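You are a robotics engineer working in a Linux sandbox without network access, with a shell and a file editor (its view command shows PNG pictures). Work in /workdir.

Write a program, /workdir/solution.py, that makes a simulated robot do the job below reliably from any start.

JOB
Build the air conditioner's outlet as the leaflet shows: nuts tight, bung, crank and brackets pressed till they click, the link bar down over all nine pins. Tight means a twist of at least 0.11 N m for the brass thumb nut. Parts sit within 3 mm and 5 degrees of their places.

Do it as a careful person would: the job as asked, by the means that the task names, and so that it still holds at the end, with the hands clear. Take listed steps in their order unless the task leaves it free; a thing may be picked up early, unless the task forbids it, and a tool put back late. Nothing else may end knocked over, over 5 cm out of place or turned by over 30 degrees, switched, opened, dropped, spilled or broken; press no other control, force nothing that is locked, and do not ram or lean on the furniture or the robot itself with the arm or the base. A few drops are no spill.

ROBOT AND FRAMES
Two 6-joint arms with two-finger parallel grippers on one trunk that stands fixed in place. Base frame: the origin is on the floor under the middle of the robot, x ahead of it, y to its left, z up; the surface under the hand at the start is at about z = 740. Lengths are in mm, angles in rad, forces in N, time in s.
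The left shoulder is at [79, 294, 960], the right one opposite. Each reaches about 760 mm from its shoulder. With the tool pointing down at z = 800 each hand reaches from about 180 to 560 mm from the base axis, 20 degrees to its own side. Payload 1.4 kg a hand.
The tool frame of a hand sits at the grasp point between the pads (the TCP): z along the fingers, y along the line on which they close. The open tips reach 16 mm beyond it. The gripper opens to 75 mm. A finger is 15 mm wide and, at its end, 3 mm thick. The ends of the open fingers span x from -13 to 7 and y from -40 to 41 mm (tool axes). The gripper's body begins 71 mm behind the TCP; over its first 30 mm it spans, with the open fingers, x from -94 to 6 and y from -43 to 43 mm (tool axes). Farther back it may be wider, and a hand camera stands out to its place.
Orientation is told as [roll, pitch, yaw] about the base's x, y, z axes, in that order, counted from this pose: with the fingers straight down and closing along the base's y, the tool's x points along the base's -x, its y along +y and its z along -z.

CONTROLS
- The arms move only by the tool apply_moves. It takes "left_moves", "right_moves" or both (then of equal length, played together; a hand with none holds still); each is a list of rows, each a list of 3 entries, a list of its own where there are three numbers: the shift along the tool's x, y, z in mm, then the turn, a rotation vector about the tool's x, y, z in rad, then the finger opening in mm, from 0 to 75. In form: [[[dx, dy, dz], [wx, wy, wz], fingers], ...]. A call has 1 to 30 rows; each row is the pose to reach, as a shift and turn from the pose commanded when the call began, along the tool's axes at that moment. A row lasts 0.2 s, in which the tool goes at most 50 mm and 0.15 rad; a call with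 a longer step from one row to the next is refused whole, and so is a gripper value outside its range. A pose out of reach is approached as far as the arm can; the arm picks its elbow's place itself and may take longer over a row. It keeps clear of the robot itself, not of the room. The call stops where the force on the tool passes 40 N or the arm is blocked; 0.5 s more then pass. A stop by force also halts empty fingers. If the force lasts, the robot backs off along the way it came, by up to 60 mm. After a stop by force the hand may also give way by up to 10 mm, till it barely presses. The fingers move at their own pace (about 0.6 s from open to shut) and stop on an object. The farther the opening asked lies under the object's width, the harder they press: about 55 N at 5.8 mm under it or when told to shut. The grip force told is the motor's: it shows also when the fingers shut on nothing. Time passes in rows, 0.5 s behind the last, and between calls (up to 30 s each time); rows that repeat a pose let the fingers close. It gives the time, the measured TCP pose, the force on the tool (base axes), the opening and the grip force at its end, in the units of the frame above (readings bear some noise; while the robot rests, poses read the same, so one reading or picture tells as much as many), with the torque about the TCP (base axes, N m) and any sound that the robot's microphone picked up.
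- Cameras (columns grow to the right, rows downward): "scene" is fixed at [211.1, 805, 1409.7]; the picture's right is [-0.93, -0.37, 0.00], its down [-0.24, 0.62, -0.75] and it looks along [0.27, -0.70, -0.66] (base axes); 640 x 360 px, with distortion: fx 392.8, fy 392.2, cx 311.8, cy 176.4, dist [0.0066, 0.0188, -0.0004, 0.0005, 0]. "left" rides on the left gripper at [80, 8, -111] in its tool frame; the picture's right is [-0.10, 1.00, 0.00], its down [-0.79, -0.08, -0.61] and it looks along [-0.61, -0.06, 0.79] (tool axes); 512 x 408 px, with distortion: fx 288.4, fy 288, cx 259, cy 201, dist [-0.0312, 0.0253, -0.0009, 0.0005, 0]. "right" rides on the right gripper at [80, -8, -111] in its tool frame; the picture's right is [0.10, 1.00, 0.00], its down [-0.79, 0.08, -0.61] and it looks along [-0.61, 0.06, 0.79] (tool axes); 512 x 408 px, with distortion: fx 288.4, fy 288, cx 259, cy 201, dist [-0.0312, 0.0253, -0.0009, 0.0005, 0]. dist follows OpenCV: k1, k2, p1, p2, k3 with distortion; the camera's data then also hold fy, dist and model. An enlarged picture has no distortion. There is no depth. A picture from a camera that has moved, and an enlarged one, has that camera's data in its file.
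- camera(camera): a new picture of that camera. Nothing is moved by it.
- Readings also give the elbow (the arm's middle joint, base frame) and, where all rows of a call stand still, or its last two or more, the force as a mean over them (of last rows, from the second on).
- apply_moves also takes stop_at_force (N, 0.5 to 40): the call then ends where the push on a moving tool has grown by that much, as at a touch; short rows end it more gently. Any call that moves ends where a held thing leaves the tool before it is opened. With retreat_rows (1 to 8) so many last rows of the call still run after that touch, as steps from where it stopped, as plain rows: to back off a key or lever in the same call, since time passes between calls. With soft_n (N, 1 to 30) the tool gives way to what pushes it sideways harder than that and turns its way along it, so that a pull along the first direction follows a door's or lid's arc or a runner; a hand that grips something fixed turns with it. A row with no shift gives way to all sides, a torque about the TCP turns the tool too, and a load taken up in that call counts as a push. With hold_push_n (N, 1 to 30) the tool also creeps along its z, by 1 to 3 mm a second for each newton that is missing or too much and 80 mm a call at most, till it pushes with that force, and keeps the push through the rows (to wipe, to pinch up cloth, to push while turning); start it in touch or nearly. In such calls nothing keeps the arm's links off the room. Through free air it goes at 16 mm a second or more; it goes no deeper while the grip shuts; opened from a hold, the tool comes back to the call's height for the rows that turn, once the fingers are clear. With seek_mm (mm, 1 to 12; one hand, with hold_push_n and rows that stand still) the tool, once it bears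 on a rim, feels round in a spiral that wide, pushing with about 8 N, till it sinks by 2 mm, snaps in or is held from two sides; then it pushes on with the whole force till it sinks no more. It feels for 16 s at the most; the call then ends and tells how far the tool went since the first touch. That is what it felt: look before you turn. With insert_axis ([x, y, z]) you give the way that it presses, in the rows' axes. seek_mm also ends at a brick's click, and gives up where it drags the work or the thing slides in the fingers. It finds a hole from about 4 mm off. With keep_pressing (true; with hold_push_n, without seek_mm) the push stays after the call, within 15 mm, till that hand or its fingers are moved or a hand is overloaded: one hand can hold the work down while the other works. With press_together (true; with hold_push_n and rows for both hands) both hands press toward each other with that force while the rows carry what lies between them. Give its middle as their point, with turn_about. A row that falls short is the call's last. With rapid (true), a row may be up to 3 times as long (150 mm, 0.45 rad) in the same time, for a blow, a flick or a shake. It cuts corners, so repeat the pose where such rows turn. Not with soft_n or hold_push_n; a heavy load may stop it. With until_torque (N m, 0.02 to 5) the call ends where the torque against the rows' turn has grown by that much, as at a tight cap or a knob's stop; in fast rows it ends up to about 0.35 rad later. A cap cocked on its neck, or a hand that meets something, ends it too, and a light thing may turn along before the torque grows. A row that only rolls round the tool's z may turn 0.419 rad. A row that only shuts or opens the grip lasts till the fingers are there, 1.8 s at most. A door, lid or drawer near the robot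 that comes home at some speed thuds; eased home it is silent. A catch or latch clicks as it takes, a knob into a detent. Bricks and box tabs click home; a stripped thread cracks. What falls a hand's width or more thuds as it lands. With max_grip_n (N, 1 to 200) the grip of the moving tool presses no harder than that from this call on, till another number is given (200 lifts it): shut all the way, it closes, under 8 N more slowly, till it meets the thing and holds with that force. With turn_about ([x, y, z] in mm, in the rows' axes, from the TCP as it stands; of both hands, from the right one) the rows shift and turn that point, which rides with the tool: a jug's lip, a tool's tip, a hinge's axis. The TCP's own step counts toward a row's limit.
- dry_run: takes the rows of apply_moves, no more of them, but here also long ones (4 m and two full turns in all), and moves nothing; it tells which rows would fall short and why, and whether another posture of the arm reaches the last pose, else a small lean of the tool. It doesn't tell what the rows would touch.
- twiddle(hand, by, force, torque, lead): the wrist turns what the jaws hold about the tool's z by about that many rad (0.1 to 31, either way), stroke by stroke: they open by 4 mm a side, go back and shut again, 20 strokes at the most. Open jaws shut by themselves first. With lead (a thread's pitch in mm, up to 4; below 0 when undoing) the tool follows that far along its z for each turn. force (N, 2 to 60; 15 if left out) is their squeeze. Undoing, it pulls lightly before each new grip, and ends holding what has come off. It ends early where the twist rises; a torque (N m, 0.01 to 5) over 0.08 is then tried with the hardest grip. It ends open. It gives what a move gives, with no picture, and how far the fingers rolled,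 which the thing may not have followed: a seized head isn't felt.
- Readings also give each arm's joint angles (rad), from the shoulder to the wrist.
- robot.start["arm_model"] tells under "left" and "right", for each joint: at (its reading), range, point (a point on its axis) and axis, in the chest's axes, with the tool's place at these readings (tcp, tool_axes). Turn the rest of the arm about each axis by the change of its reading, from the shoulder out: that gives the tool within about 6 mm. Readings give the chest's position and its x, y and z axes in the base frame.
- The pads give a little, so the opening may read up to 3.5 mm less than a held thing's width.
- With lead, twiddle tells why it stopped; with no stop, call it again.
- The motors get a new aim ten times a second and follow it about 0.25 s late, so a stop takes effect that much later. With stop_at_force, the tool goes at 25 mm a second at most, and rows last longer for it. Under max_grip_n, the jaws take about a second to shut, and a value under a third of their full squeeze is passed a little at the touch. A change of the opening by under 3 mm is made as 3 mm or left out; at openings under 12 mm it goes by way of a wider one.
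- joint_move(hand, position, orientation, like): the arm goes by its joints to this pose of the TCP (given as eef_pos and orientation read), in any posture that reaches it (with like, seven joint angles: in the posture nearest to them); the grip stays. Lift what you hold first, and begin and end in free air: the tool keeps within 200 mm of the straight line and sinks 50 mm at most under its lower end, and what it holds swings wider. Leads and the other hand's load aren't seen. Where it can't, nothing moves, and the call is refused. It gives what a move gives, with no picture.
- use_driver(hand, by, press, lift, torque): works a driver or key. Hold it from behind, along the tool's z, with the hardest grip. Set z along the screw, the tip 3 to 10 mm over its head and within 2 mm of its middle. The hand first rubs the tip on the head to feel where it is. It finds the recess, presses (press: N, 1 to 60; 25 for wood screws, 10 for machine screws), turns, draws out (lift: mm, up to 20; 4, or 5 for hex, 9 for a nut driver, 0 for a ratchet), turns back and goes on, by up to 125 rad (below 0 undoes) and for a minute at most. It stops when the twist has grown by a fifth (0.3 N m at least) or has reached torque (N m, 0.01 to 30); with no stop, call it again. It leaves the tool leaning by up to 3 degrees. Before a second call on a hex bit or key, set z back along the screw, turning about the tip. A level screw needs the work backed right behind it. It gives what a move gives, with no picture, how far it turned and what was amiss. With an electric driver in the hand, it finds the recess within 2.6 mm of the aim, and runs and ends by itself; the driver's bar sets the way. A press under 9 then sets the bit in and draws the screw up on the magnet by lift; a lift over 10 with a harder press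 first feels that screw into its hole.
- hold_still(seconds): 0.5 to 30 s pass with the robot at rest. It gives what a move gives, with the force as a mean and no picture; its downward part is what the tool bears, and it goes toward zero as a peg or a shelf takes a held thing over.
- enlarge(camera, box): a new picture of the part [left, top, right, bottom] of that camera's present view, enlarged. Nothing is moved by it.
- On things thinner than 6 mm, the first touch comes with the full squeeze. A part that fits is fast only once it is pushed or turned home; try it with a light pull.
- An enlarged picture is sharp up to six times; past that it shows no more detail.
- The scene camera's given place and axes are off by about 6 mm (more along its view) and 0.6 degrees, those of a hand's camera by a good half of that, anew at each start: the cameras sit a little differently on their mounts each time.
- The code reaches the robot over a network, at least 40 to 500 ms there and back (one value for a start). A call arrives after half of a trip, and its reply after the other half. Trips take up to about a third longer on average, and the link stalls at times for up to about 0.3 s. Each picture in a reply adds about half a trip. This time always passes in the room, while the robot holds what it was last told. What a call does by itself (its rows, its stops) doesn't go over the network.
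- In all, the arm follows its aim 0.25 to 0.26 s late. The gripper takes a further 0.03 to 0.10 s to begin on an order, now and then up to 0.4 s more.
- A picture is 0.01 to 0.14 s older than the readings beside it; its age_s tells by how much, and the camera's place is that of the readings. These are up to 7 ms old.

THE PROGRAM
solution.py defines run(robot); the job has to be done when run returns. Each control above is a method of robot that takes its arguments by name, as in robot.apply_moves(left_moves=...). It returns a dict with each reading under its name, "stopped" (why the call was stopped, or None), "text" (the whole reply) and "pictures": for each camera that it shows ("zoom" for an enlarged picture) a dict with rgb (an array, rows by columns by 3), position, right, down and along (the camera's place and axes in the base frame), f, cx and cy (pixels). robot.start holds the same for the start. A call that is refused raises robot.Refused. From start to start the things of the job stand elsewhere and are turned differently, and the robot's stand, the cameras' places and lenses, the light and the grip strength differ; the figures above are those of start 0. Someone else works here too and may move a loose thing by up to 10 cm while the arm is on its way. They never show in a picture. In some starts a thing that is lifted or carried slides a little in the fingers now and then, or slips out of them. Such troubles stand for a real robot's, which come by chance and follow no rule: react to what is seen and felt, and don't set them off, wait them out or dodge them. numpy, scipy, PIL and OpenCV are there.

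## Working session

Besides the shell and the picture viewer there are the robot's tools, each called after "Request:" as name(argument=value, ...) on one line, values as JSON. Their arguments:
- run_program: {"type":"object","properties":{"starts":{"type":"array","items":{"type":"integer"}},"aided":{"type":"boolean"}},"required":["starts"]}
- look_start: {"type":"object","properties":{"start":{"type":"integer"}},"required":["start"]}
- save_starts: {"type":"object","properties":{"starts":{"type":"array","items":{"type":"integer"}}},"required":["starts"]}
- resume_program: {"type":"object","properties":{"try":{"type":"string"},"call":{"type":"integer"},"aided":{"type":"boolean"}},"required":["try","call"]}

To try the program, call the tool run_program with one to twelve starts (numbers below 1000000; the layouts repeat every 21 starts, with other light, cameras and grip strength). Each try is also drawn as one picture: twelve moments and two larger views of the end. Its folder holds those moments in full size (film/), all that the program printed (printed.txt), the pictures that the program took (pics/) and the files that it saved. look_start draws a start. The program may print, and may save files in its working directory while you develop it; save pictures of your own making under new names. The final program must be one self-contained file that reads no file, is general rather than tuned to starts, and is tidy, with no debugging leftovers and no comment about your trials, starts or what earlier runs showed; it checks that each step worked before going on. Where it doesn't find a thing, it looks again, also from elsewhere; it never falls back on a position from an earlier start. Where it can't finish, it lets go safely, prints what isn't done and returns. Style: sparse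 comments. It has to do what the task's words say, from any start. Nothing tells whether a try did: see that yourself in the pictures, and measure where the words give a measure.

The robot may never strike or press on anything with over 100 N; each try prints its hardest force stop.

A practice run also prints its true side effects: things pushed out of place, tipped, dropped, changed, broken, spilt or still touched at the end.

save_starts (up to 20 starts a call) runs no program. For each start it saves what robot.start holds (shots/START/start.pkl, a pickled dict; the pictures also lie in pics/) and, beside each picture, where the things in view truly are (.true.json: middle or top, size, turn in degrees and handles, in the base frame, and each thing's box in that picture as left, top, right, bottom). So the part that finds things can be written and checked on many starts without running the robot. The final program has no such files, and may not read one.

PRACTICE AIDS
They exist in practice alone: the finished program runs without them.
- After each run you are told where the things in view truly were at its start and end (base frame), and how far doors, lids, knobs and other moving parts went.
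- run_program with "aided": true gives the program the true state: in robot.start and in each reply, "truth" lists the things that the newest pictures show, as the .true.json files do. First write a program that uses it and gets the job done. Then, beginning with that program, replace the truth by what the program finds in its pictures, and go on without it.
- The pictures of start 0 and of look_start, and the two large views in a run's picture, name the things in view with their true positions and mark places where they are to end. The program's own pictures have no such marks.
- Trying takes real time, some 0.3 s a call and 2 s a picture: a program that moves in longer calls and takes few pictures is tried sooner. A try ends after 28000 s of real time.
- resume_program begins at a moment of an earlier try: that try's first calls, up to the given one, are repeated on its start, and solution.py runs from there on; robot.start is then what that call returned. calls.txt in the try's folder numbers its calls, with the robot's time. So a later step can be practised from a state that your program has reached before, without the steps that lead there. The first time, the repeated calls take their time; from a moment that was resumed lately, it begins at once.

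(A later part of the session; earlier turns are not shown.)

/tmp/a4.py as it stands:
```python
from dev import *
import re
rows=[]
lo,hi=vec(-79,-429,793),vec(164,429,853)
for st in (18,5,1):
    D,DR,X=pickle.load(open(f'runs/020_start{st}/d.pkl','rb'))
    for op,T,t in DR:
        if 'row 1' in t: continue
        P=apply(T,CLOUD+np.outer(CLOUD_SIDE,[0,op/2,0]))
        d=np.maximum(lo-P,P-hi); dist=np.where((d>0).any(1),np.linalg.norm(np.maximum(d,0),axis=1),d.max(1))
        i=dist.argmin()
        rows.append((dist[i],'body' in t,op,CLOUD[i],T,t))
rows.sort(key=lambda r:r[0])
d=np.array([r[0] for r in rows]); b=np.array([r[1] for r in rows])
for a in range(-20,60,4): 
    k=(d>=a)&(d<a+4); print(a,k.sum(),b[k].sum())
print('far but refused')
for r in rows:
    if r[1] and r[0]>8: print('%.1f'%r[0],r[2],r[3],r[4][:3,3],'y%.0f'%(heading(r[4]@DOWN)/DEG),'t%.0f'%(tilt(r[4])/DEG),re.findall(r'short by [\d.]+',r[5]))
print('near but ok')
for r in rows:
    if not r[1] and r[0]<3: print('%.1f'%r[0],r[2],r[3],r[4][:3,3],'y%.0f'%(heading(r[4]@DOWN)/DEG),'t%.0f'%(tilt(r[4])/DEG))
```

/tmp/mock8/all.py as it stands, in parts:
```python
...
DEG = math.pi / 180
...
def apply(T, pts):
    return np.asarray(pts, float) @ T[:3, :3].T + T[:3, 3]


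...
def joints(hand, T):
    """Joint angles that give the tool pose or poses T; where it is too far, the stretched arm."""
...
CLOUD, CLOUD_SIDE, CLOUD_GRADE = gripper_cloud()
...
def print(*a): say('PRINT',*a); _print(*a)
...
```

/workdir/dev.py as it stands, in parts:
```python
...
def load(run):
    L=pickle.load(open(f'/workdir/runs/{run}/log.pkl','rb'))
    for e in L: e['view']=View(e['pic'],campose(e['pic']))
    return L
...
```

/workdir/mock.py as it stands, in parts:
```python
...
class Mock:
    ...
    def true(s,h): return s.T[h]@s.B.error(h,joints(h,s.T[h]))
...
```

```bash
cd /workdir && echo $PYTHONPATH; cp /tmp/a4.py t_a4.py; python t_a4.py | head -90
```

```text
-20 10 10
-16 30 30
-12 27 27
-8 23 21
-4 40 36
0 52 19
4 40 3
8 52 3
12 37 1
16 34 2
20 46 0
24 34 1
28 48 1
32 31 4
36 33 0
40 46 0
44 26 0
48 36 1
52 25 0
56 31 1
far but refused
10.8 30 [  62.     -7.33 -103.  ] [ 216.59 -329.52  758.71] y-26 t2 ['short by 105.0']
10.8 30 [  7.    11.04 -20.04] [ 191.4  -277.77  837.58] y16 t10 ['short by 107.0']
10.9 75 [  6.8    7.64 -11.4 ] [ 185.37 -314.92  842.78] y3 t6 ['short by 93.0']
14.6 75 [  7.45 -22.89 -48.75] [ 213.18 -360.11  805.46] y-25 t3 ['short by 79.0']
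16.4 75 [6.96 3.91 9.13] [ 207.7  -244.03  869.53] y37 t14 ['short by 37.0']
18.9 75 [ 6.98 -3.37 12.07] [ 201.04 -327.14  871.84] y-23 t18 ['short by 80.0']
27.3 30 [ 6.87 -6.04 -2.6 ] [ 210.09 -374.37  864.84] y-54 t23 ['short by 43.0']
30.8 30 [  7.    11.04 -20.04] [ 213.23 -219.4   842.47] y28 t5 ['short by 38.0']
32.3 30 [ 6.82  7.11 -8.47] [ 213.24 -211.95  859.15] y32 t18 ['short by 74.0']
33.5 30 [  8. -46. -52.] [ 225.04 -292.9   810.8 ] y-15 t10 ['short by 99.0']
35.2 75 [  7.5  -25.14 -54.  ] [ 225.35 -340.63  805.35] y-7 t12 ['short by 110.0']
35.6 75 [ 7.    2.84 15.  ] [ 216.07 -268.52  877.63] y20 t12 ['short by 48.0']
51.3 75 [ 6.93 -4.44  6.2 ] [ 233.37 -320.92  873.19] y-20 t11 ['short by 28.0']
59.4 75 [  86.   22. -103.] [ 250.99 -356.24  876.4 ] y-24 t35 ['short by 79.0']
near but ok
-6.2 30 [  8.  46. -52.] [ 202.51 -286.21  778.94] y77 t9
-4.9 75 [  98.   22. -122.] [240.29 -75.04 779.09] y64 t26
-2.9 30 [-96.  46. -52.] [ 241.36 -228.55  792.74] y114 t1
-0.7 30 [  8. -46. -52.] [ 190.17 -152.84  755.79] y-28 t2
-0.6 30 [  98.   22. -122.] [282.05 -40.46 844.32] y49 t48
-0.1 30 [-96.  46. -92.] [ 274.37 -198.83  765.86] y125 t28
0.0 30 [  8.  46. -52.] [209.81  70.82 797.14] y48 t10
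0.1 30 [  98.   22. -122.] [270.63  21.5  760.24] y50 t25
0.5 75 [-15.14   4.97   3.27] [ 208.18 -343.17  857.27] y96 t10
0.5 30 [  8.  46. -52.] [ 206.86 -111.38  804.91] y97 t20
0.6 75 [  92.     22.   -131.33] [247.26  16.59 837.45] y67 t49
0.7 75 [  7.5   25.14 -54.  ] [ 224.21 -267.64  791.97] y59 t4
1.2 30 [ 7.   -2.84 15.  ] [186.49 -17.77 862.33] y-33 t34
1.2 75 [  7.5   25.14 -54.  ] [ 212.22 -405.08  756.21] y38 t3
1.2 75 [  98.   22. -122.] [ 280.97 -115.21  780.73] y45 t26
1.2 30 [  68.89   22.   -131.33] [ 245.38 -349.56  757.84] y55 t22
2.0 30 [  8. -46. -52.] [215.74 -52.55 806.59] y-50 t17
2.2 30 [  8.  46. -52.] [ 212.76 -402.72  802.48] y49 t11
2.2 30 [  7.35 -18.39 -38.25] [ 187.88 -112.05  813.32] y-23 t3
2.2 75 [  86.   22. -103.] [253.93 -67.47 756.07] y35 t3
2.4 30 [-66.55 -20.64 -43.5 ] [ 217.26 -413.29  788.5 ] y-123 t24
2.6 30 [  7.2  -14.44 -28.68] [190.9  -62.77 823.25] y-60 t19
2.6 30 [-96.  46. -52.] [ 239.92 -237.86  824.4 ] y106 t19
2.7 30 [-96.    46.   -78.67] [ 226.61 -102.78  766.58] y99 t0
2.8 30 [  86.   22. -103.] [ 214.72 -186.91  759.54] y55 t4
2.8 30 [-96.    46.   -65.33] [ 249.11 -181.03  799.07] y112 t8
2.9 75 [-57.83  18.39 -38.25] [227.96 -32.32 812.05] y95 t2
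2.9 75 [  7.45 -22.89 -48.75] [197.85 -49.69 804.7 ] y-30 t8
3.0 30 [-66.29 -46.   -65.33] [ 253.72 -417.28  794.84] y-140 t9
```

```bash
cd /workdir && cat >> t_a4.py <<'P'
print('-----')
out=[]
for r in rows:
    if r[0]>6:
        P=apply(r[4],CLOUD+np.outer(CLOUD_SIDE,[0,r[2]/2,0])); k=P[:,2]>850
        if k.any():
            d=np.hypot(P[k,0]-60,P[k,1]+300); i=d.argmin(); out.append((d[i],r[1],P[k][i],joints('right',r[4])/DEG))
out.sort(key=lambda o:o[0])
for o in out[:45]: print('%.0f'%o[0],o[1],o[2],o[3].round(0))
print([round(o[0]) for o in out if o[1]])
P
python t_a4.py | sed -n '/-----/,$p'
```

```text
-----
13 True [  72.53 -295.84  958.3 ] [-10. -35. 153.  45.   4.  13.]
15 True [  74.93 -299.34  954.74] [ -5. -21. 153.  42.  -1.  -8.]
17 True [  76.3  -302.83  940.86] [ 10. -24. 156.  38.  -1.  -6.]
35 True [  94.64 -300.94  964.13] [ 21. -26. 149.  43.  -4. -15.]
36 True [  94.23 -290.55  975.83] [ 12. -24. 146.  46.  -2.  -8.]
46 True [  97.98 -274.17  945.08] [ 30. -24. 151.  35.  -1.  -2.]
47 True [ 104.38 -314.    954.54] [-13. -38. 157.  26.   6.   9.]
47 True [ 104.76 -284.19  912.93] [  1. -10. 155.  25.   3.  16.]
48 True [ 108.37 -303.14  904.75] [-13.  -9. 155.  22.  -1.  -6.]
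53 True [ 113.1  -300.37  973.62] [ -8. -19. 144.  44.   2.  12.]
56 True [ 110.73 -275.89  938.33] [-22. -32. 154.  38.  12.  30.]
58 False [ 116.73 -312.38  943.06] [ 11. -14. 149.  35.  -3. -19.]
58 False [  79.95 -354.64  915.99] [-28.  -6. 154.  27.  -2. -25.]
60 True [ 115.88 -322.66  922.38] [-22.  -1. 149.  29.   0.   3.]
63 True [ 122.63 -308.49  884.01] [-14.  14. 150.  18.  -0.  12.]
66 True [ 114.61 -263.1   956.07] [ 28.  -8. 144.  39.  -0.  -0.]
68 False [ 106.95 -348.52  913.65] [-17. -25. 156.  26. -12. -27.]
72 False [ 111.09 -350.17  927.07] [-34.  -1. 146.  30.  -1. -14.]
72 False [ 108.36 -247.16  900.92] [ 29.   8. 149.  23.   0.  18.]
72 False [ 129.33 -279.56  907.12] [-17. -23. 157.  24.  14.  30.]
72 False [ 131.77 -291.15  917.47] [ 22.   8. 146.  29.   1. -16.]
74 False [ 112.21 -246.99  931.49] [ 47. -21. 150.  26.   4.   9.]
77 False [ 121.47 -253.87  900.63] [  23.  -23.  154.   49.    4. -102.]
77 False [ 137.33 -305.03  942.32] [-10.  -4. 143.  34.   1.  13.]
78 False [ 131.14 -268.6   923.08] [ 16.  -5. 147.  27.  -1.  -5.]
78 False [ 118.07 -351.72  951.69] [-45.  -8. 143.  36.  -0.  -1.]
78 False [ 136.71 -286.86  908.72] [  8. -25. 152.  52.  11. -94.]
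78 False [ 116.29 -354.23  952.65] [ -1. -12. 148.  39.  -3. -31.]
79 False [ 130.92 -334.72  915.13] [-26.   7. 145.  28.   0.   3.]
79 False [ 109.41 -238.22  902.03] [  57.  -25.  153.   48.   16. -104.]
79 False [ 130.87 -335.38  951.04] [ 12. -20. 148.  39.  -9. -32.]
79 False [ 137.07 -281.03  880.2 ] [ 16.   1. 153.  12.  -3. -11.]
80 False [ 136.28 -277.36  907.1 ] [ 16.   9. 145.  26.   0.  -3.]
81 False [ 130.98 -261.2   891.42] [ 43. -12. 155.  14.  -9. -19.]
81 False [  95.5  -227.02  956.79] [ 28. -12. 145.  40.   4.  30.]
81 False [ 140.02 -285.96  885.73] [-28.  -3. 156.  16.   6.  31.]
81 False [ 141.16 -295.29  923.89] [  2.   4. 144.  30.   0.  10.]
83 False [ 132.54 -341.04  905.15] [-58.  -8. 150.  52. -28.  61.]
84 False [ 133.03 -340.97  934.27] [-10. -19. 145.  57.   5. -63.]
86 False [ 141.38 -272.3   916.97] [ 13.  15. 141.  32.   1.  -5.]
87 False [ 146.74 -295.25  919.77] [-15. -32. 151.  49. -22. -62.]
88 False [ 139.78 -263.03  922.44] [ -6. -19. 151.  28.  13.  32.]
88 False [ 143.58 -327.43  920.79] [ 12.  -2. 148.  28.  -3. -28.]
88 False [ 148.21 -294.08  926.15] [ -4. -28. 156.  47. -39. -81.]
89 False [ 139.47 -339.03  892.25] [-10. -15. 155.  14. -12. -23.]
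[13, 15, 17, 35, 36, 46, 47, 47, 48, 53, 56, 60, 63, 66]
```

```bash
cd /workdir && for s in 1 18 8; do echo == $s; grep -E "FIT|misfit|carry|PRINT|measure|placed|!" runs/018_start$s/out.txt | cut -c1-150 | grep -B14 -A9 "snap" | head -30; done
```

```text
== 1
 494 c291    misfit [ 0.9 12.  12. ] [-0.8 -0.2] F [array([ 3.3,  2.2, -0.5])]
 498 c293    misfit [ 1.1 12.2 12.3] [-1.   0.3] F [array([0.6, 0.4, 0.1])]
 500 c295    misfit [0.5 7.4 7.4] [0.1 0.5] F [array([0.2, 0.6, 0.2])]
 505 c299    misfit [ 1.1 13.4 13.5] [0.6 0.8] F [array([ 1.1, -0.2, -0.8])]
 508 c301    misfit [ 0.5 11.9 11.9] [-0.5  0.1] F [array([2.7, 0.9, 1.1])]
 512 c303    misfit [ 0.6 12.8 12.8] [-0.1  0.5] F [array([-3.1, -0.6,  0.3])]
 515 c305    misfit [ 0.5 12.4 12.5] [-0.3  0.3] F [array([0.9, 0.8, 0.6])]
 517 c307    misfit [0.5 6.5 6.5] [-0.5  0.2] F [array([-2.6, -1.1, -1.6])]
 519 c308  placed F [ 1.8  0.7 -0.1]
 520 c309     ! r F [4.7 3.  3.2] M [-0.01, 0.05, -0.03] z802.4 w 12.0
 521 c310     ! r F [5.6 2.6 7.5] M [-0.03, 0.01, -0.01] z801.9 w 12.0
 522 c311     ! r F [3.8 1.8 9.5] M [0.03, 0.01, -0.02] z801.3 w 12.0
 523 c312     ! r F [-4.3 -1.7 10.1] M [-0.02, -0.03, 0.0] z800.5 w 12.0
 523 c313     ! r F [ 1.2  2.4 16.9] M [-0.01, 0.0, -0.01] z799.5 w 12.0
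 524 c314     ! r F [-1.5  0.1 19.6] M [-0.03, 0.04, 0.02] z797.8 w 12.0 heard: snap
 525 c315     ! r F [-1.4  0.8 22.4] M [-0.02, 0.06, 0.01] z797.1 w 12.0
 526 c316     ! r F [ 1.3  2.1 25.3] M [-0.1, 0.12, -0.02] z795.4 w 12.0
 527 c317     ! r F [-1.   0.4 27.3] M [-0.05, 0.06, 0.06] z792.5 w 12.0
 528 c318     ! r F [ 0.6  1.2 31.8] M [-0.03, 0.01, -0.02] z789.6 w 12.0
 529 c319     ! r F [-2.8  0.9 35.4] M [0.03, 0.03, -0.02] z788.5 w 12.0
 530 c320     ! r F [-2.3  1.3 26.2] M [-0.15, 0.01, 0.0] z792.9 w 12.0
 530 c321     ! r F [-2.  -0.8 22. ] M [-0.11, -0.06, 0.0] z797.2 w 12.0
 531 c322     ! r F [-3.8 -1.6 10. ] M [-0.14, 0.03, 0.01] z799.2 w 12.0
 532 c323     ! r F [-5.9 -2.5  5.5] M [-0.11, -0.07, -0.01] z800.4 w 12.0
== 18
== 8
  85 c51 FIT bracket [-195.   -39.     4.7] cpu28
 114 c54  carry bracket right w30.0 cost9.0 from [ 247.  -368.1  758.2] y114 t30 to [422.1 210.1 779.4] y-88 t60 base
 150 c72    misfit [ 1.6 13.3 13.4] [-1.2 -1. ] F [array([-2.2, -2.7,  0.5])]
 153 c74    misfit [ 0.5 13.7 13.8] [-0.4 -0.3] F [array([-2.3, -2.9,  0.9])]
 157 c76    misfit [ 2.4 11.1 11.2] [-2.1 -1. ] F [array([ 1.1,  0.8, -0.9])]
 161 c78    misfit [ 1.5 12.6 12.7] [-1.4 -0.5] F [array([ 0.9,  2. , -0.3])]
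 163 c80    misfit [0.5 7.6 7.7] [-0.4  0.1] F [array([-2.9, -2.5,  0.9])]
 166 c81  placed F [-2.1 -1.7  1.7]
 166 c82     ! r F [-4.7 -4.6  3.6] M [0.21, 0.03, 0.05] z778.7 w 29.2
 168 c83     ! r F [1.8 1.1 6.8] M [0.12, 0.03, 0.06] z776.9 w 29.2
 169 c84     ! r F [-2.6 -4.6 13.2] M [0.1, -0.02, 0.0] z774.5 w 29.2
 170 c85     ! r F [ 2.7  1.4 15.2] M [0.08, 0.03, 0.01] z773.2 w 29.2
 171 c86     ! r F [-0.4 -0.6 17.4] M [0.29, -0.06, -0.03] z771.0 w 29.2
 172 c87     ! r F [ 2.   2.2 20. ] M [0.21, 0.03, 0.04] z768.4 w 29.2
 173 c88     ! r F [ 1.7  1.8 23.6] M [0.35, -0.03, 0.05] z763.8 w 29.2 heard: snap
 174 c89     ! r F [-3.2 -3.6 27.8] M [0.55, -0.22, 0.05] z758.3 w 29.2
 175 c90     ! r F [ 0.6  0.8 29.8] M [0.38, 0.01, 0.11] z757.1 w 29.0
 176 c91     ! r F [-3.4 -2.4 34.2] M [0.57, -0.21, -0.13] z755.6 w 29.2
 178 c92     ! r F [-2.6 -2.9  7.5] M [0.38, 0.01, -0.22] z774.6 w 29.2
 179 c93     ! r F [5.8 5.8 1.2] M [0.45, 0.03, 0.17] z776.4 w 29.2
 180 c94     ! r F [-2.6 -2.7  8. ] M [0.42, -0.07, -0.09] z774.2 w 29.2
 181 c95     ! r F [ 1.8  1.7 12.7] M [0.13, 0.1, -0.17] z772.3 w 29.2
 182 c96     ! r F [-2.5 -2.9 17.9] M [0.38, -0.24, -0.29] z770.4 w 29.2
 183 c97     ! r F [-2.8 -4.7 22.5] M [0.41, -0.23, -0.16] z767.1 w 29.2
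```

```bash
cd /workdir && cat t_plan.py t_scene.py truth.py off.py; nproc; ls runs/018_start5 | grep -v "^v" | head; python -c "
import json,glob;print(json.load(open(glob.glob('shots/2/pics/*scene*.true.json')[0])))" | cut -c1-900
```

```text
from off import *
def scene(s):
    B=Belief(startof(runof(s))); S=Scene(B); K={k.name:k for k in KINDS}
    for n,T in pickle.load(open(f'v/scene{s}.pkl','rb')):
        if n in K: t=Thing(K[n],T); S.things.append(t); B.put(t,T,(1,)*6)
        else: setattr(S,n,T)
    for t in S.things:
        if t.kind in SMALL and abs(t.T[2,2])>.98: t.T=shift(*t.T[:3,3])@rot_z(heading(t.T))@(np.eye(4) if t.T[2,2]>0 else rot_x(math.pi))
        if t.kind in SMALL:
            r=min(t.kind.rests,key=lambda r:np.linalg.norm(r[2,:3]-upright(t.kind,t.T)[2,:3])); t.T=upright(t.kind,t.T); d=t.T@inv(r); t.T=pose(d[:3,3])@rot_z(heading(d))@r
            low=apply(t.T,t.kind.shape.corners)[:,2].min(); fl=min((f for f,_ in S.floors(t.middle())),key=lambda f:abs(f-low)); t.T=raised(t.T,fl-low)
        if t.kind in(BAR,LOUVRE): t.T=shift(*t.T[:2,3],758)@rot_z(heading(t.T))
    S.base=S.all(BASE)[0]; return S
def tilt(T): return math.acos(min(1,-T[2,2]))/DEG
def one(s):
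    S=scene(s); P=Planner(S); P.grips=GR; out=[]; t0=time.time()
    for kind,seats,entry in STEPS:
        for i,seat in enumerate(seats):
            goal=Site(seat,S.base,entry,0); L=S.loose(kind)
            if not L: out.append(kind.name+' NONE'); continue
            c=[P.leg(t,goal,detours=False) for t in L] if len(L)>1 else [None]
            t=min(zip(L,c),key=lambda tc:(tc[1].cost if tc[1] else 99+gap(tc[0].T,P.world(goal))[0]))[0]; txt=kind.name[:3]+':'
            for n in range(5):
                leg=P.leg(t,goal,seats[i+1:])
                if leg is None:
                    rel=P.relief(t); txt+='FAIL(%s%s@%s)'%('pick'*int(P.prices(rel,kind,upright(kind,t.T))[0].min()==np.inf),'place'*int(P.prices(rel,kind,P.world(goal))[0].min()==np.inf),t.T[:3,3].round()); break
                A=t.T@leg.G; t.T=P.world(leg.site)@leg.onto; txt+='%s%.0f/%.0f%s '%(leg.hand[0],tilt(A),tilt(t.T@leg.G),'p' if kind is VANE and leg.width>4 or kind is BAR and leg.width>20 else '')
                if leg.site is goal: break
            t.seat=seat; out.append(txt.strip().replace(' ',','))
    return f'{s} {time.time()-t0:.0f}s '+' '.join(out)
t0=time.time(); GR={k:Grips(k) for k in HOLDS}
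if __name__=='__main__':
    print(time.time()-t0,len(CLOUD),{k.name:len(g.G) for k,g in GR.items()})
    from multiprocessing import Pool
    cv2.setNumThreads(1)
    for r in Pool(2).imap(one,[int(a) for a in sys.argv[1:]] or range(20)): print(r,flush=True)
from off import *
NAME={'air outlet base':BASE,'vane':VANE,'swing motor':MOTOR,'link bar':BAR,'louvre':LOUVRE,'drain bung':BUNG,'brass thumb nut':NUT,'louvre bracket':BRACKET,'crank':CRANK}
def survey(s):
    run=runof(s); L=prep(run); B=Belief(startof(run))
    for h in SIDE: B.match_fingers(h,[e['view'] for e in L if e['hand']==h and e['name'] in('g75','gz75')])
    V=[e['view'] for e in L if e['name'] in('base','survey')]
    for v in V: block_view(B,v); v.T=B.camera(v)
    S=Scene(B); S.study(V); return S,V
def overlay(S,V):
    im=mosaic(V)
    for t in S.things:
        for r in t.kind.shape.solids:
            p=apply(t.T,np.vstack(r)); cv2.polylines(im,[cv2.convexHull(np.int32(np.column_stack([640-p[:,1],850-p[:,0]])))],True,(0,0,255),1)
    cv2.polylines(im,[np.int32(np.column_stack([640-S.outline[:,1],850-S.outline[:,0]]))],True,(0,255,255),1)
    return im
def one(s):
    t0=time.time(); S,V=survey(s); out=[]
    if S.base is None: return f'{s} no base'
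    th=things(s); tb=[t for t in th if t['name']=='air outlet base'][0]; off=np.array(tb['centre'])-S.base.middle(); off[2]=0
    for k in KINDS:
        if len(S.all(k))<k.count: out.append(f'MISSING {k.name} {k.count-len(S.all(k))}')
    for t in th:
        k=NAME.get(t['name'])
        if k and S.all(k):
            m=min(S.all(k),key=lambda x:np.linalg.norm(x.middle()+off-t['centre'])); e=m.middle()+off-t['centre']; tilt=math.acos(min(1,m.T[2,2]))/DEG
            dy=wrap(heading(m.T)/DEG-t['yaw'],k.turn) if k.turn and t['tilt']<10 else 0
            if np.linalg.norm(e)>7 or abs(tilt-t['tilt'])>15 or abs(dy)>12: out.append(f"{k.name}@{t['centre']} e{e.round()} tilt {tilt:.0f} dy {dy:.0f} w{m.worth:.2f}")
    pickle.dump([(t.kind.name,t.T) for t in S.things]+[('bare',S.bare),('outline',S.outline),('strange',S.strange)],open(f'v/scene{s}.pkl','wb')); cv2.imwrite(f'v/scene{s}.jpg',overlay(S,V))
    return f'{s} {time.time()-t0:.0f}s off {off[:2].round()} '+' '.join('%s%.2f'%(k.name[0]+k.name[-1],min(t.worth for t in S.all(k))) for k in KINDS if S.all(k))+' | '+'; '.join(out)
if __name__=='__main__':
    from multiprocessing import Pool
    cv2.setNumThreads(1)
    for r in Pool(2).imap(one,[int(a) for a in sys.argv[1:]] or range(20)): print(r,flush=True)
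import json,glob,pickle,os
def things(s):
    d={}
    for f in sorted(glob.glob(f'/workdir/shots/{s}/pics/*.true.json')):
        for t in json.load(open(f))['things']: d[(t['name'],tuple(t['centre']))]=t
    for p in glob.glob(f'/workdir/runs/*_start{s}/log.pkl'):
        if '/008_' in p or '/016_' in p:
            for e in pickle.load(open(p,'rb')):
                for t in e.get('truth') or []: d[(t['name'],tuple(t['centre']))]=t
    return list(d.values())
if __name__=='__main__':
    for s in range(20):
        print(s,'; '.join(f"{t['name'].split()[-1]} {t['centre'][0]:.0f},{t['centre'][1]:.0f},{t['centre'][2]:.0f} y{t['yaw']:.0f} t{t['tilt']}" for t in sorted(things(s),key=lambda t:t['name']) if t['name'].split()[-1] in('base','bracket','bung','nut','motor','crank')))
from dev import *
from truth import things
import time
def prep(run):
    L=load(run); told={}
    for e in L:
        h=e['hand']; v=e['view']; v.hand=h
        if h not in told: told[h]=inv(read_pose(h,e['read']))@campose(e['pic'])
        v.read=campose(e['pic'])@inv(told[h]); v.q=read_joints(h,e['read']); v.opening=e['read'][h+'_opening']
    return L
def startof(run): return pickle.load(open('/workdir/shots/%s/start.pkl'%run.split('start')[1],'rb'))
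def block_view(B,v):
    v.T=B.mount(v.hand); v.blocked=silhouette(gripper_solids(v.opening),v,np.eye(4),3)
def calibrated(run):
    L=prep(run); B=Belief(startof(run))
    for h in SIDE: B.match_fingers(h,[e['view'] for e in L if e['hand']==h and e['name'] in('g75','gz75','gz20')])
    tr=[t for t in L[0]['truth'] if t['name']=='air outlet base'][0]; base=Thing(BASE); B.put(base,pose(tr['centre'][:2]+[740])@rot_z(tr['yaw']*DEG),(1,1,.2,.05,.05,1))
    V=[e['view'] for e in L if e['name'] in('base','survey')]
    for v in V:
        block_view(B,v); B.move_to(v.hand,v.q); f=B.match(v,base)
        if f.amount>10 and f.score>.5: B.accept(v,f)
    for v in V: v.T=B.camera(v)
    return B,base,V,L
def mosaic(V,z=745,x0=150,x1=850,y0=-560,y1=640,k=1):
    ys,xs=np.meshgrid(np.arange(y1,y0,-1/k),np.arange(x1,x0,-1/k)); P=np.stack([xs,ys,0*xs+z],-1)
    best=np.zeros(xs.shape); im=np.zeros(xs.shape+(3,),np.uint8)
    for v in V:
        uv=v.project(P); r=v.T[:3,3]-P; w=(r[...,2]/np.linalg.norm(r,axis=2))*v.free(uv)*(apply(inv(v.T),P)[...,2]>30)
        m=w>best; im[m]=sample(v.raw,uv)[m]; best=np.maximum(best,w)
    return im[:,:,::-1].copy()
if __name__=='__main__':
    mont([mosaic(calibrated(r)[2]) for r in sys.argv[1:]],1,'v/a.png')
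def pic(run,name):
    P=json.load(open(f'/workdir/runs/{run}/pics/{name}.json')); P['rgb']=cv2.imread(f'/workdir/runs/{run}/pics/{name}.png')[:,:,::-1]; return P
def runof(s): return f'008_start{s}' if s<10 else f'016_start{s}'
2
calls.txt
film
film.png
out.txt
pics
printed.txt
solution.py
{'time_s': 0.0, 'things': [{'name': 'air outlet base', 'centre': [692.0, 9.0, 759.0], 'size': [410.0, 126.0, 38.0], 'yaw': -88.0, 'tilt': 0, 'foot_top_z': [740.0, 778.0], 'box': [231, 119, 317, 218]}, {'name': 'vane', 'centre': [386.0, 426.0, 774.0], 'size': [18.0, 47.0, 67.0], 'yaw': 165.0, 'tilt': 0, 'foot_top_z': [740.0, 807.0], 'box': [327, 298, 340, 323]}, {'name': 'vane', 'centre': [525.0, 424.0, 774.0], 'size': [18.0, 47.0, 67.0], 'yaw': -178.0, 'tilt': 0, 'foot_top_z': [740.0, 807.0], 'box': [271, 277, 280, 303]}, {'name': 'vane', 'centre': [507.0, 312.0, 778.0], 'size': [18.0, 47.0, 67.0], 'yaw': -90.0, 'tilt': 0, 'foot_top_z': [745.0, 812.0], 'box': [290, 242, 309, 260]}, {'name': 'vane', 'centre': [376.0, 169.0, 774.0], 'size': [18.0, 47.0, 67.0], 'yaw': -1.0, 'tilt': 0, 'foot_top_z': [740.0, 807.0]}, {'name': 'vane', 'centre': [588.0, 457.0, 774.0], 'size': [18.0, 47.0, 67.0]
```

```bash
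cd /workdir && (time python t_plan.py) 2>&1 | cut -c1-420; python - <<'P'
import cv2,numpy as np
ims=[cv2.resize(cv2.imread(f'v/scene{s}.jpg'),None,fx=.42,fy=.42,interpolation=cv2.INTER_AREA) for s in range(20)]
for s,i in enumerate(ims): cv2.putText(i,str(s),(5,25),0,.9,(0,255,255),2)
cv2.imwrite('v/a.jpg',np.vstack([np.hstack(ims[i:i+4]) for i in range(0,20,4)]))
P
```

```text
2.6086676120758057 1156 {'bung': 120, 'nut': 120, 'motor': 2896, 'crank': 2900, 'bracket': 2980, 'vane': 1070, 'link bar': 498, 'louvre': 2055}
0 50s bun:r40/40 mot:r0/0 nut:r0/0 nut:r30/30 cra:r30/6,r45/45,r10/10 van:l10/10 van:l10/10 van:l10/10 van:l10/10 van:l40/40p van:l50/50p van:l10/10p van:l45/45p,l20/20 lin:l15/15 bra:r30/30,l50/40,l10/10 bra:r20/20,r40/50 lou:l5/5
1 23s bun:r40/40 mot:r10/10 nut:r0/0 nut:r0/0 cra:l6/6,r50/40 van:l10/10 van:l10/10 van:l10/10 van:l10/10 van:l20/20 van:l0/0p van:l10/10p van:l10/10p lin:l0/0 bra:r30/60,l10/10 bra:r45/45,r10/10 lou:l15/15
2 29s bun:FAIL(place@[,371.,-389.,,740.]) mot:r0/0,r45/45 nut:r45/45 nut:r45/45 cra:r45/45,r45/45 van:l50/50 van:l45/45 van:l45/45 van:l40/40 van:r50/50 van:l60/60p,r50/50 van:l0/0,r60/60 van:l0/0,l60/60 lin:FAIL(place@[447.,,32.,758.]) bra:FAIL(pick@[,773.,-267.,,746.]) bra:r40/50,r30/30 lou:FAIL(place@[519.,,20.,758.])
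3 22s bun:r40/40 mot:r45/45 nut:r10/10 nut:r0/0 cra:r6/6,r50/40 van:l30/30 van:l30/30 van:l30/30p van:l30/30p van:l60/60p van:l50/50p,r30/30 van:l45/45p,l40/40 van:l0/0,r30/30 lin:r50/50 bra:FAIL(pick@[,764.,-384.,,746.]) bra:r0/0,r60/30 lou:r15/15
4 53s bun:r10/10 mot:r30/30,l0/0 nut:r30/30 nut:r40/40 cra:r0/0,r20/46,r45/45,l10/10 van:r10/10 van:r0/0p van:r20/20p van:r30/30p van:l20/20 van:l20/20p van:r45/45p van:l60/60,r30/30p lin:r0/0 bra:r20/20 bra:r30/30,r50/40,l20/20 lou:FAIL(place@[416.,-75.,758.])
5 35s bun:l10/10 mot:r0/0 nut:r0/0 nut:r0/0 cra:r45/45 van:l10/10 van:l10/10 van:l10/10 van:l10/10 van:l20/20 van:l10/10p van:l10/10 vane NONE lin:l20/20 bra:l30/30,l40/50 bra:r10/10,r45/45,r10/10 lou:l5/5
6 27s bun:r20/20 mot:r40/40 nut:r0/0 nut:r0/0 cra:r10/10,r15/51,r50/40 van:l20/20 van:l10/10 van:l0/0p van:l0/0p van:r40/40 van:l40/40p van:l30/30p van:l20/20,l20/20 lin:r25/25 bra:r30/30,l60/30 bra:r0/0,r40/50 lou:r15/15
7 20s bun:r40/40 mot:r0/0 nut:r20/20 nut:r40/40 cra:FAIL(pick@[,605.,-376.,,751.]) van:l30/30 van:l30/30 van:l20/20 van:l10/10p van:l40/40,r30/30 van:l50/50p,r40/40 van:l45/45p van:l20/20,r30/30 lin:l35/35 bra:r50/40,l10/10 bra:r10/10,r40/50 lou:r20/20
8 17s bun:r30/30 mot:r10/10 nut:r0/0 nut:r30/30 cra:r6/6,r50/40 van:l10/10 van:l10/10 van:l10/10 van:l20/20 van:r0/0p van:r30/30p van:l30/30p van:l10/10p lin:l10/10 bra:l0/0,l40/50 bra:r30/60 lou:r5/5
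9 38s bun:l20/20 mot:r40/40 nut:r10/10 nut:r40/40 cra:r50/40 van:l10/10 van:l10/10 van:l10/10 van:l10/10 van:l20/20 van:l30/30 van:l0/0p van:l45/45p lin:l10/10 bra:l30/30,l60/30 bra:r0/0,r45/45,r10/10 lou:l15/15
10 37s bun:r10/10 mot:r0/0 nut:r0/0 nut:FAIL(pick@[,226.,-405.,,740.]) cra:r6/6,r50/40 van:l10/10 van:l10/10 van:l10/10 van:l10/10 van:r0/0p van:l30/30 van:l30/30p van:l10/10p lin:r5/5 bra:r30/30,r40/50,l10/10 bra:r20/20,r40/50 lou:r15/15
11 55s bun:l10/10 mot:r10/10 nut:r0/0 nut:r0/0 cra:FAIL(pick@[,319.,-305.,,747.]) van:l10/10 van:l10/10 van:l10/10 van:l20/20 van:l20/20 van:l10/10 van:l10/10 van:l20/20p lin:l5/5 bra:r20/20,l50/40,l10/10 bra:r20/20,r45/45,r0/0 lou:r15/15
12 39s bun:r50/50 mot:r40/40 nut:r20/20 nut:r20/20 cra:r22/22,r50/40 van:l10/10 van:l10/10 van:l10/10 van:l10/10 van:l30/30p van:l40/40p van:l10/10p van:l40/40p,l10/10 lin:l15/15 bra:l0/0,l60/30 bra:r10/10,r45/45,r10/10 lou:l15/15
13 22s bun:r30/30 mot:r45/45 nut:r0/0 nut:r0/0 cra:r45/45 van:l20/20 van:l10/10 van:l10/10 van:l0/0p van:r10/10p van:l50/50 van:l40/40p van:l20/20p lin:r25/25 bra:r20/20,l60/30 bra:r0/0,r60/30 lou:r15/15
14 16s bun:r45/45 mot:r0/0 nut:r10/10 nut:r0/0 cra:FAIL(pick@[,339.,-133.,,746.]) van:l10/10 van:l20/20 van:l10/10 van:l0/0p van:r30/30 van:l30/30 van:l10/10p van:l20/20p lin:l15/15 bra:FAIL(pick@[642.,,80.,746.]) bra:r50/40,r10/10 lou:l5/5
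15 52s bun:r0/0,l30/30 mot:r0/0,r30/30 nut:r30/30 nut:r40/40 cra:r6/6,r40/50 van:l20/20 van:l20/20 van:l20/20 van:l20/20 van:l40/40 van:l40/40p van:l45/45p van:l30/30,l20/20 lin:FAIL(place@[384.,,99.,758.]) bra:r0/0,l50/40,l10/10 bra:r45/45,r50/40,r0/0 lou:l5/5
16 38s bun:l30/30 mot:r0/0 nut:r10/10 nut:r30/30 cra:r6/6,r50/40 van:l10/10 van:l10/10 van:l10/10 van:l0/0p van:l30/30p van:l20/20p van:l40/40p van:l40/40p lin:l20/20 bra:r40/40,l30/60 bra:r45/45,r60/30 lou:l5/5
17 24s bun:r40/40,l30/30 mot:r30/30 nut:r40/40 nut:FAIL(pick@[,438.,-233.,,750.]) cra:r14/14,r40/50 van:l20/20 van:l20/20 van:l20/20 van:l20/20 van:l40/40 van:l0/0,l30/30 van:l60/60p van:l0/0,l20/20 lin:FAIL(place@[372.,105.,758.]) bra:l30/30,l60/30 bra:l10/10,l40/50 lou:l15/15
18 21s bun:l0/0 mot:r0/0 nut:r0/0 nut:r0/0 cra:r45/45 van:l10/10 van:l10/10 van:l10/10 van:l10/10 van:l20/20 van:l10/10 van:l0/0p van:l45/45p lin:l0/0 bra:l20/20,l50/40 bra:r0/0,r60/30 lou:l15/15
19 15s bun:FAIL(pick@[,500.,-248.,,744.]) mot:r0/0 nut:r0/0 nut:r0/0 cra:r50/40 van:l10/10 van:l10/10 van:l10/10 van:l10/10 van:r40/40 van:l45/45 van:l20/20p van:l30/30,l20/20 lin:l25/25 bra:FAIL(pick@[652.,,,7.,746.]) bra:r45/45,r0/0 lou:l5/5

real	5m22.960s
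user	10m21.734s
sys	0m8.947s
```

View /workdir/v/a.jpg

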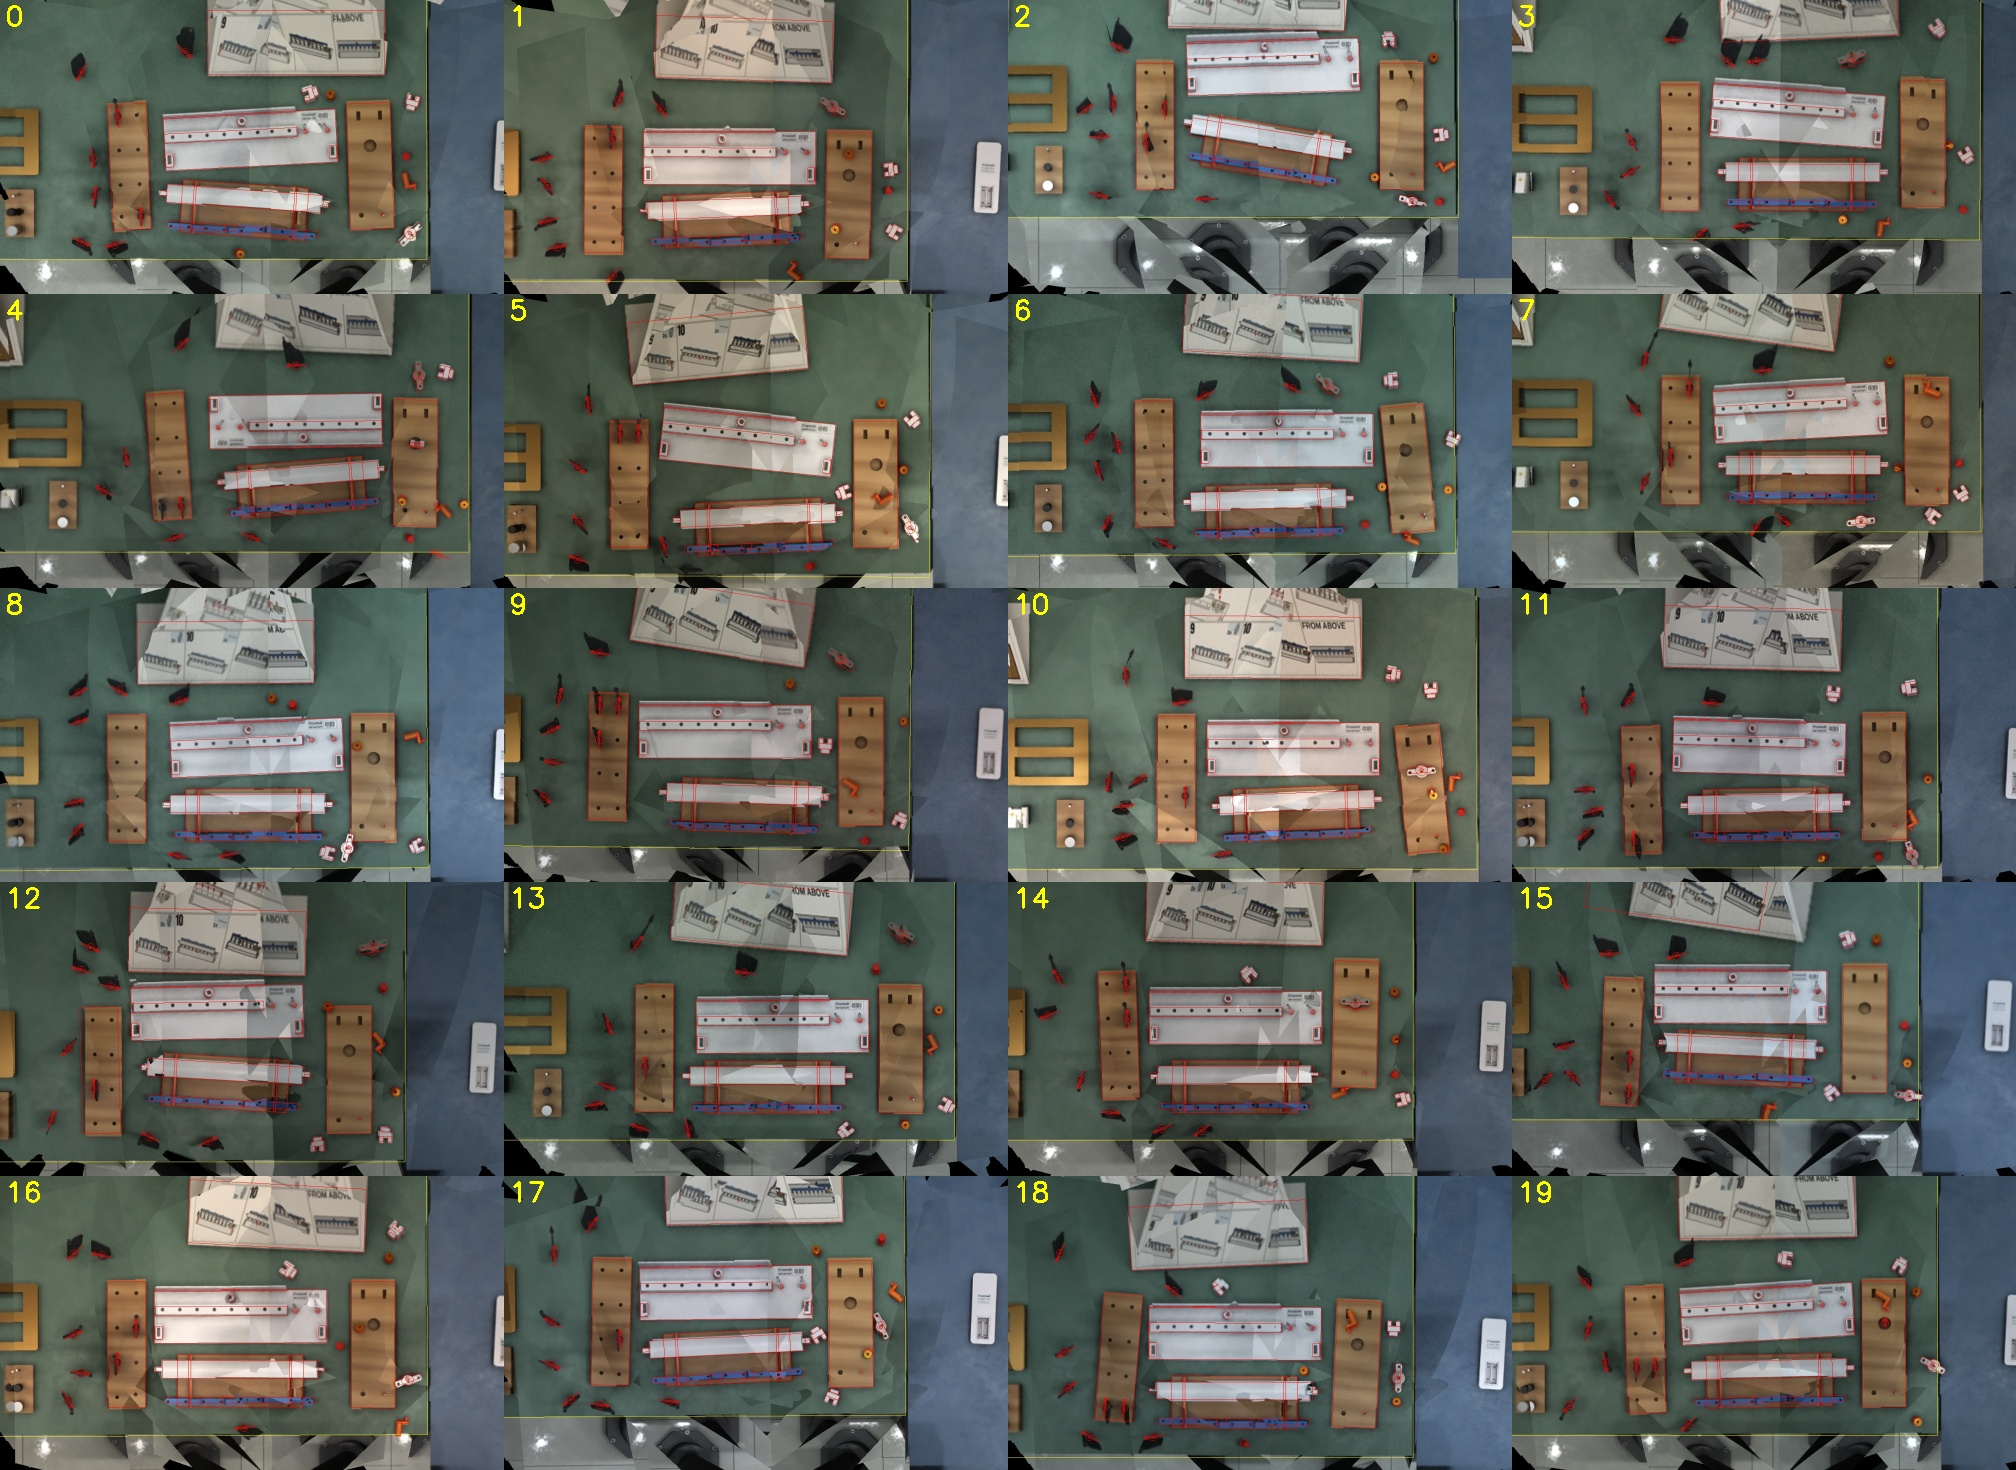

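```bash
cd /workdir && grep -h "reach" runs/018_start*/out.txt | cut -c1-260 | head -4; cat mock.py | head -80
```

```text
 173 c93     ! l F [-3.9  2.6  0.5] M [0.03, -0.07, 0.07] z779.6 w 41.9 left hand out of reach, approached as far as the arm can: row 3 (row 3: the arm would meet the robot's body; short by 4.0 mm and 0.0 rad)
 225 c123     ! r F [-0.1  0.1  0.6] M [0.0, 0.0, -0.05] z834.9 w 75.1 right hand out of reach, approached as far as the arm can: row 9 (row 9: the arm would meet the robot's body; short by 14.0 mm and 0.0 rad)
 226 c124     ! r F [-0.1  0.1  0.1] M [0.03, 0.03, 0.01] z834.5 w 70.0 right hand out of reach, approached as far as the arm can: row 1 (row 1: the arm would meet the robot's body; short by 26.0 mm and 0.0 rad)
 228 c126     ! r F [-0.1  0.2  1.9] M [0.0, -0.01, 0.01] z829.0 w 43.9 right hand out of reach, approached as far as the arm can: row 2 (row 2: the arm would meet the robot's body; short by 10.0 mm and 0.0 rad)
"""python mock.py start [steps] [trouble]: crude stand-in for the robot, to shake out logic errors"""
import sys,os,pickle
os.environ['OMP_NUM_THREADS']='1'
START=int(sys.argv[1]); STEPSEL=eval(sys.argv[2]) if len(sys.argv)>2 else None; TROUBLE=float(sys.argv[3]) if len(sys.argv)>3 else 0
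sys.argv=sys.argv[:1]
import t_plan
S0=t_plan.scene(START%21 if START%21<20 else 0); LAY=[(t.kind.name,t.T) for t in S0.things]; OUTL=S0.outline
d=f'/tmp/mock{START}'; os.system(f'rm -rf {d}'); os.makedirs(d); os.chdir(d)
exec(compile(''.join(open(f'/workdir/src/{f}.py').read() for f in 'kin see parts belief arm scene plan job dbg'.split()),'all.py','exec'))
open('all.py','w').write(''.join(open(f'/workdir/src/{f}.py').read() for f in 'kin see parts belief arm scene plan job dbg'.split()))
cv2.setNumThreads(1)
RGB={PALE:(215,215,212),DARK:(34,34,36),WOOD:(150,105,62),BRASS:(190,150,45),ORANGE:(230,110,20),RED:(190,30,30),BLUE:(30,90,190)}
def ONLY(st): return STEPSEL
class Mock:
    class Refused(Exception): pass
    def __init__(s):
        s.rng=np.random.default_rng(START); st=pickle.load(open(f'/workdir/shots/{START%21}/start.pkl','rb')); K={k.name:k for k in KINDS}
        s.things=[Thing(K[n],T) for n,T in LAY]; s.base=[t for t in s.things if t.kind is BASE][0]
        s.base.T=shift(*s.base.T[:2,3],740)@rot_z(heading(s.base.T))
        s.B=Belief(st); s.B.x=s.B.x+.7*np.linalg.cholesky(s.B.P+1e-14*np.eye(84))@s.rng.standard_normal(84)
        for h in SIDE: s.B.x[s.B.part(h,Belief.LOCAL)]=0
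        s.T={h:read_pose(h,st) for h in SIDE}; s.op={h:75. for h in SIDE}; s.held={h:None for h in SIDE}; s.F={h:np.zeros(3) for h in SIDE}; s.t=0; s.pic0=st['pictures']; s.cmd=dict(s.T)
        s.start=dict(s.reply(),pictures=st['pictures'])
    def true(s,h): return s.T[h]@s.B.error(h,joints(h,s.T[h]))
    def reply(s,stopped=None,extra=''):
        r=dict(time=s.t,stopped=stopped,text='time'+extra)
        for h in SIDE:
            q=joints(h,s.T[h]); g=-SIDE[h]
            r.update({h+'_eef_pos':s.T[h][:3,3].tolist(),h+'_orientation':Rotation.from_matrix((s.T[h]@DOWN)[:3,:3]).as_euler('xyz').tolist(),h+'_force':s.F[h].tolist(),h+'_ft_torque':[0,0,0],h+'_opening':s.op[h],h+'_grip_force':0,h+'_joint angles':[g*q[0],q[1],0,q[2],q[3],g*q[4]+math.pi/2,g*q[5]]})
        return r
    def seat(s,t):
        for k,seats,e in STEPS0:
            for z in seats:
                if k is t.kind and np.linalg.norm((t.T-s.base.T@z)[:2,3])<2.5: return s.base.T@z
    def floor(s,t):
        z=s.seat(t)
        if z is not None: return z[2,3]-t.T[2,3]+getattr(t,'up',{NUT:5.8,BUNG:3,CRANK:3,BRACKET:3}.get(t.kind,0))
        if t.kind in(BAR,LOUVRE): return 758-t.T[2,3]
        f=740
        for b in s.things:
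            if b.kind in BOARDS:
                p=apply(inv(b.T),t.middle() if t.T[2,2]<.9 else t.T[:3,3])
                if (np.abs(p)<b.kind.high)[:2].all(): f=740+min([BOARDS[b.kind]]+[z for x,y,r,z in HOLLOWS.get(b.kind,()) if math.hypot(p[0]-x,p[1]-y)<r])
        return f-apply(t.T,t.kind.shape.corners)[:,2].min()
    def apply_moves(s,left_moves=None,right_moves=None,until_torque=None,**k):
        h='left' if left_moves else 'right'; rows=left_moves or right_moves; assert 0<len(rows)<=30; A=s.cmd[h]; prev=A; s.t+=.7; extra=''
        for d,w,op in rows:
            T=A@exp(np.r_[d,w]); g=gap(prev,T); assert g[0]<=50 and g[1]<=.15 and 0<=op<=75,('refused',g); prev=T; s.t+=.2
            q=joints(h,T); s.cmd[h]=T; old=s.true(h); s.T[h]=forward(h,np.clip(q,Q_LOW,Q_HIGH)); s.F[h]=np.zeros(3); t=s.held[h]
            if gap(s.T[h],T)[0]>2: say('MOCK short',gap(s.T[h],T)); s.cmd[h]=s.T[h]
            if t:
                t.T=s.true(h)@t.G; pen=s.floor(t)
                if t.kind is NUT and s.seat(t) is not None and pen>-1 and until_torque:
                    t.up=getattr(t,'up',5.8)+wrap(heading(s.true(h))-heading(old))/2/math.pi
                    if t.up<0: t.up=0; return s.reply('torque','\nstopped: torque')
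                elif pen>0:
                    s.F[h]=vec(0,0,pen*5); t.T=raised(t.T,pen); s.T[h]=raised(s.T[h],pen*.5)
                    if pen>4 and t.kind in CLICKING and s.seat(t) is not None and not hasattr(t,'up'): t.up=0; extra='\nsound: a click'
                elif pen<-30 and s.rng.random()<TROUBLE/100:
                    if s.rng.random()<.5: say('MOCK slide'); t.G=exp(vec(1,0,1,0,.04,0)*s.rng.normal(size=6))@t.G
                    else:
                        say('MOCK drop'); t.T=shift(*t.T[:2,3],800)@rot_z(s.rng.random()*6)@t.kind.rests[min(1,len(t.kind.rests)-1)] if t.kind in SMALL else t.T; t.T=raised(t.T,s.floor(t)); s.held[h]=None; s.op[h]=0; return s.reply('left','\nstopped: the thing left')
            if t and op>s.op[h]+1: t.T=raised(t.T,s.floor(t)); s.held[h]=t=None
            if not t:
                if op<s.op[h]:
                    for c in s.things:
                        if c.kind in HOLDS and np.linalg.norm(c.middle()-s.true(h)[:3,3])<c.kind.radius+20:
                            p=apply(inv(s.true(h))@c.T,c.kind.shape.points); p=p[(np.abs(p[:,1])<s.op[h]/2+1)&(p[:,2]<15.5)&(p[:,2]>-11)&(p[:,0]<7)&(p[:,0]>np.interp(p[:,2],(-11,16),(-26,-5)))]
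                            if len(p) and np.ptp(p[:,1])>op: c.G=shift(y=-(p[:,1].max()+p[:,1].min())/2)@inv(s.true(h))@c.T; c.T=s.true(h)@c.G; s.held[h]=c; op=np.ptp(p[:,1])-1.6; break
                    if s.held[h] is None and op<30 and TROUBLE==0 and op==0: say('MOCK shut on nothing')
                s.op[h]=op
        if not s.held[h] and s.rng.random()<TROUBLE/60:
            c=min((c for c in s.things if c.kind in SMALL and s.seat(c) is None),key=lambda c:gap(c.T,s.T[h])[0],default=None)
            if c and 90<gap(c.T,s.T[h])[0]<250: a=s.rng.random()*6.3; c.T=shift(70*math.cos(a),70*math.sin(a))@c.T; c.T=raised(c.T,s.floor(c)); say('MOCK moved',c.kind.name,c.T[:3,3])
        return s.reply(None,extra)
    def camera(s,camera): return dict(pictures={camera:s.render(camera,(0,0,512,408))})
    def enlarge(s,camera,box): return dict(pictures={'zoom':s.render(camera,box)})
    def render(s,h,box):
        p0=s.pic0[h]; k=512/(box[2]-box[0]); f=p0['f']*k; c=(vec(p0['cx'],p0['cy'])-box[:2])*k; W=s.true(h); C=inv(W@s.B.mount(h)); im=np.full((816,1024,3),120,np.uint8)
        def poly(P,col):
```

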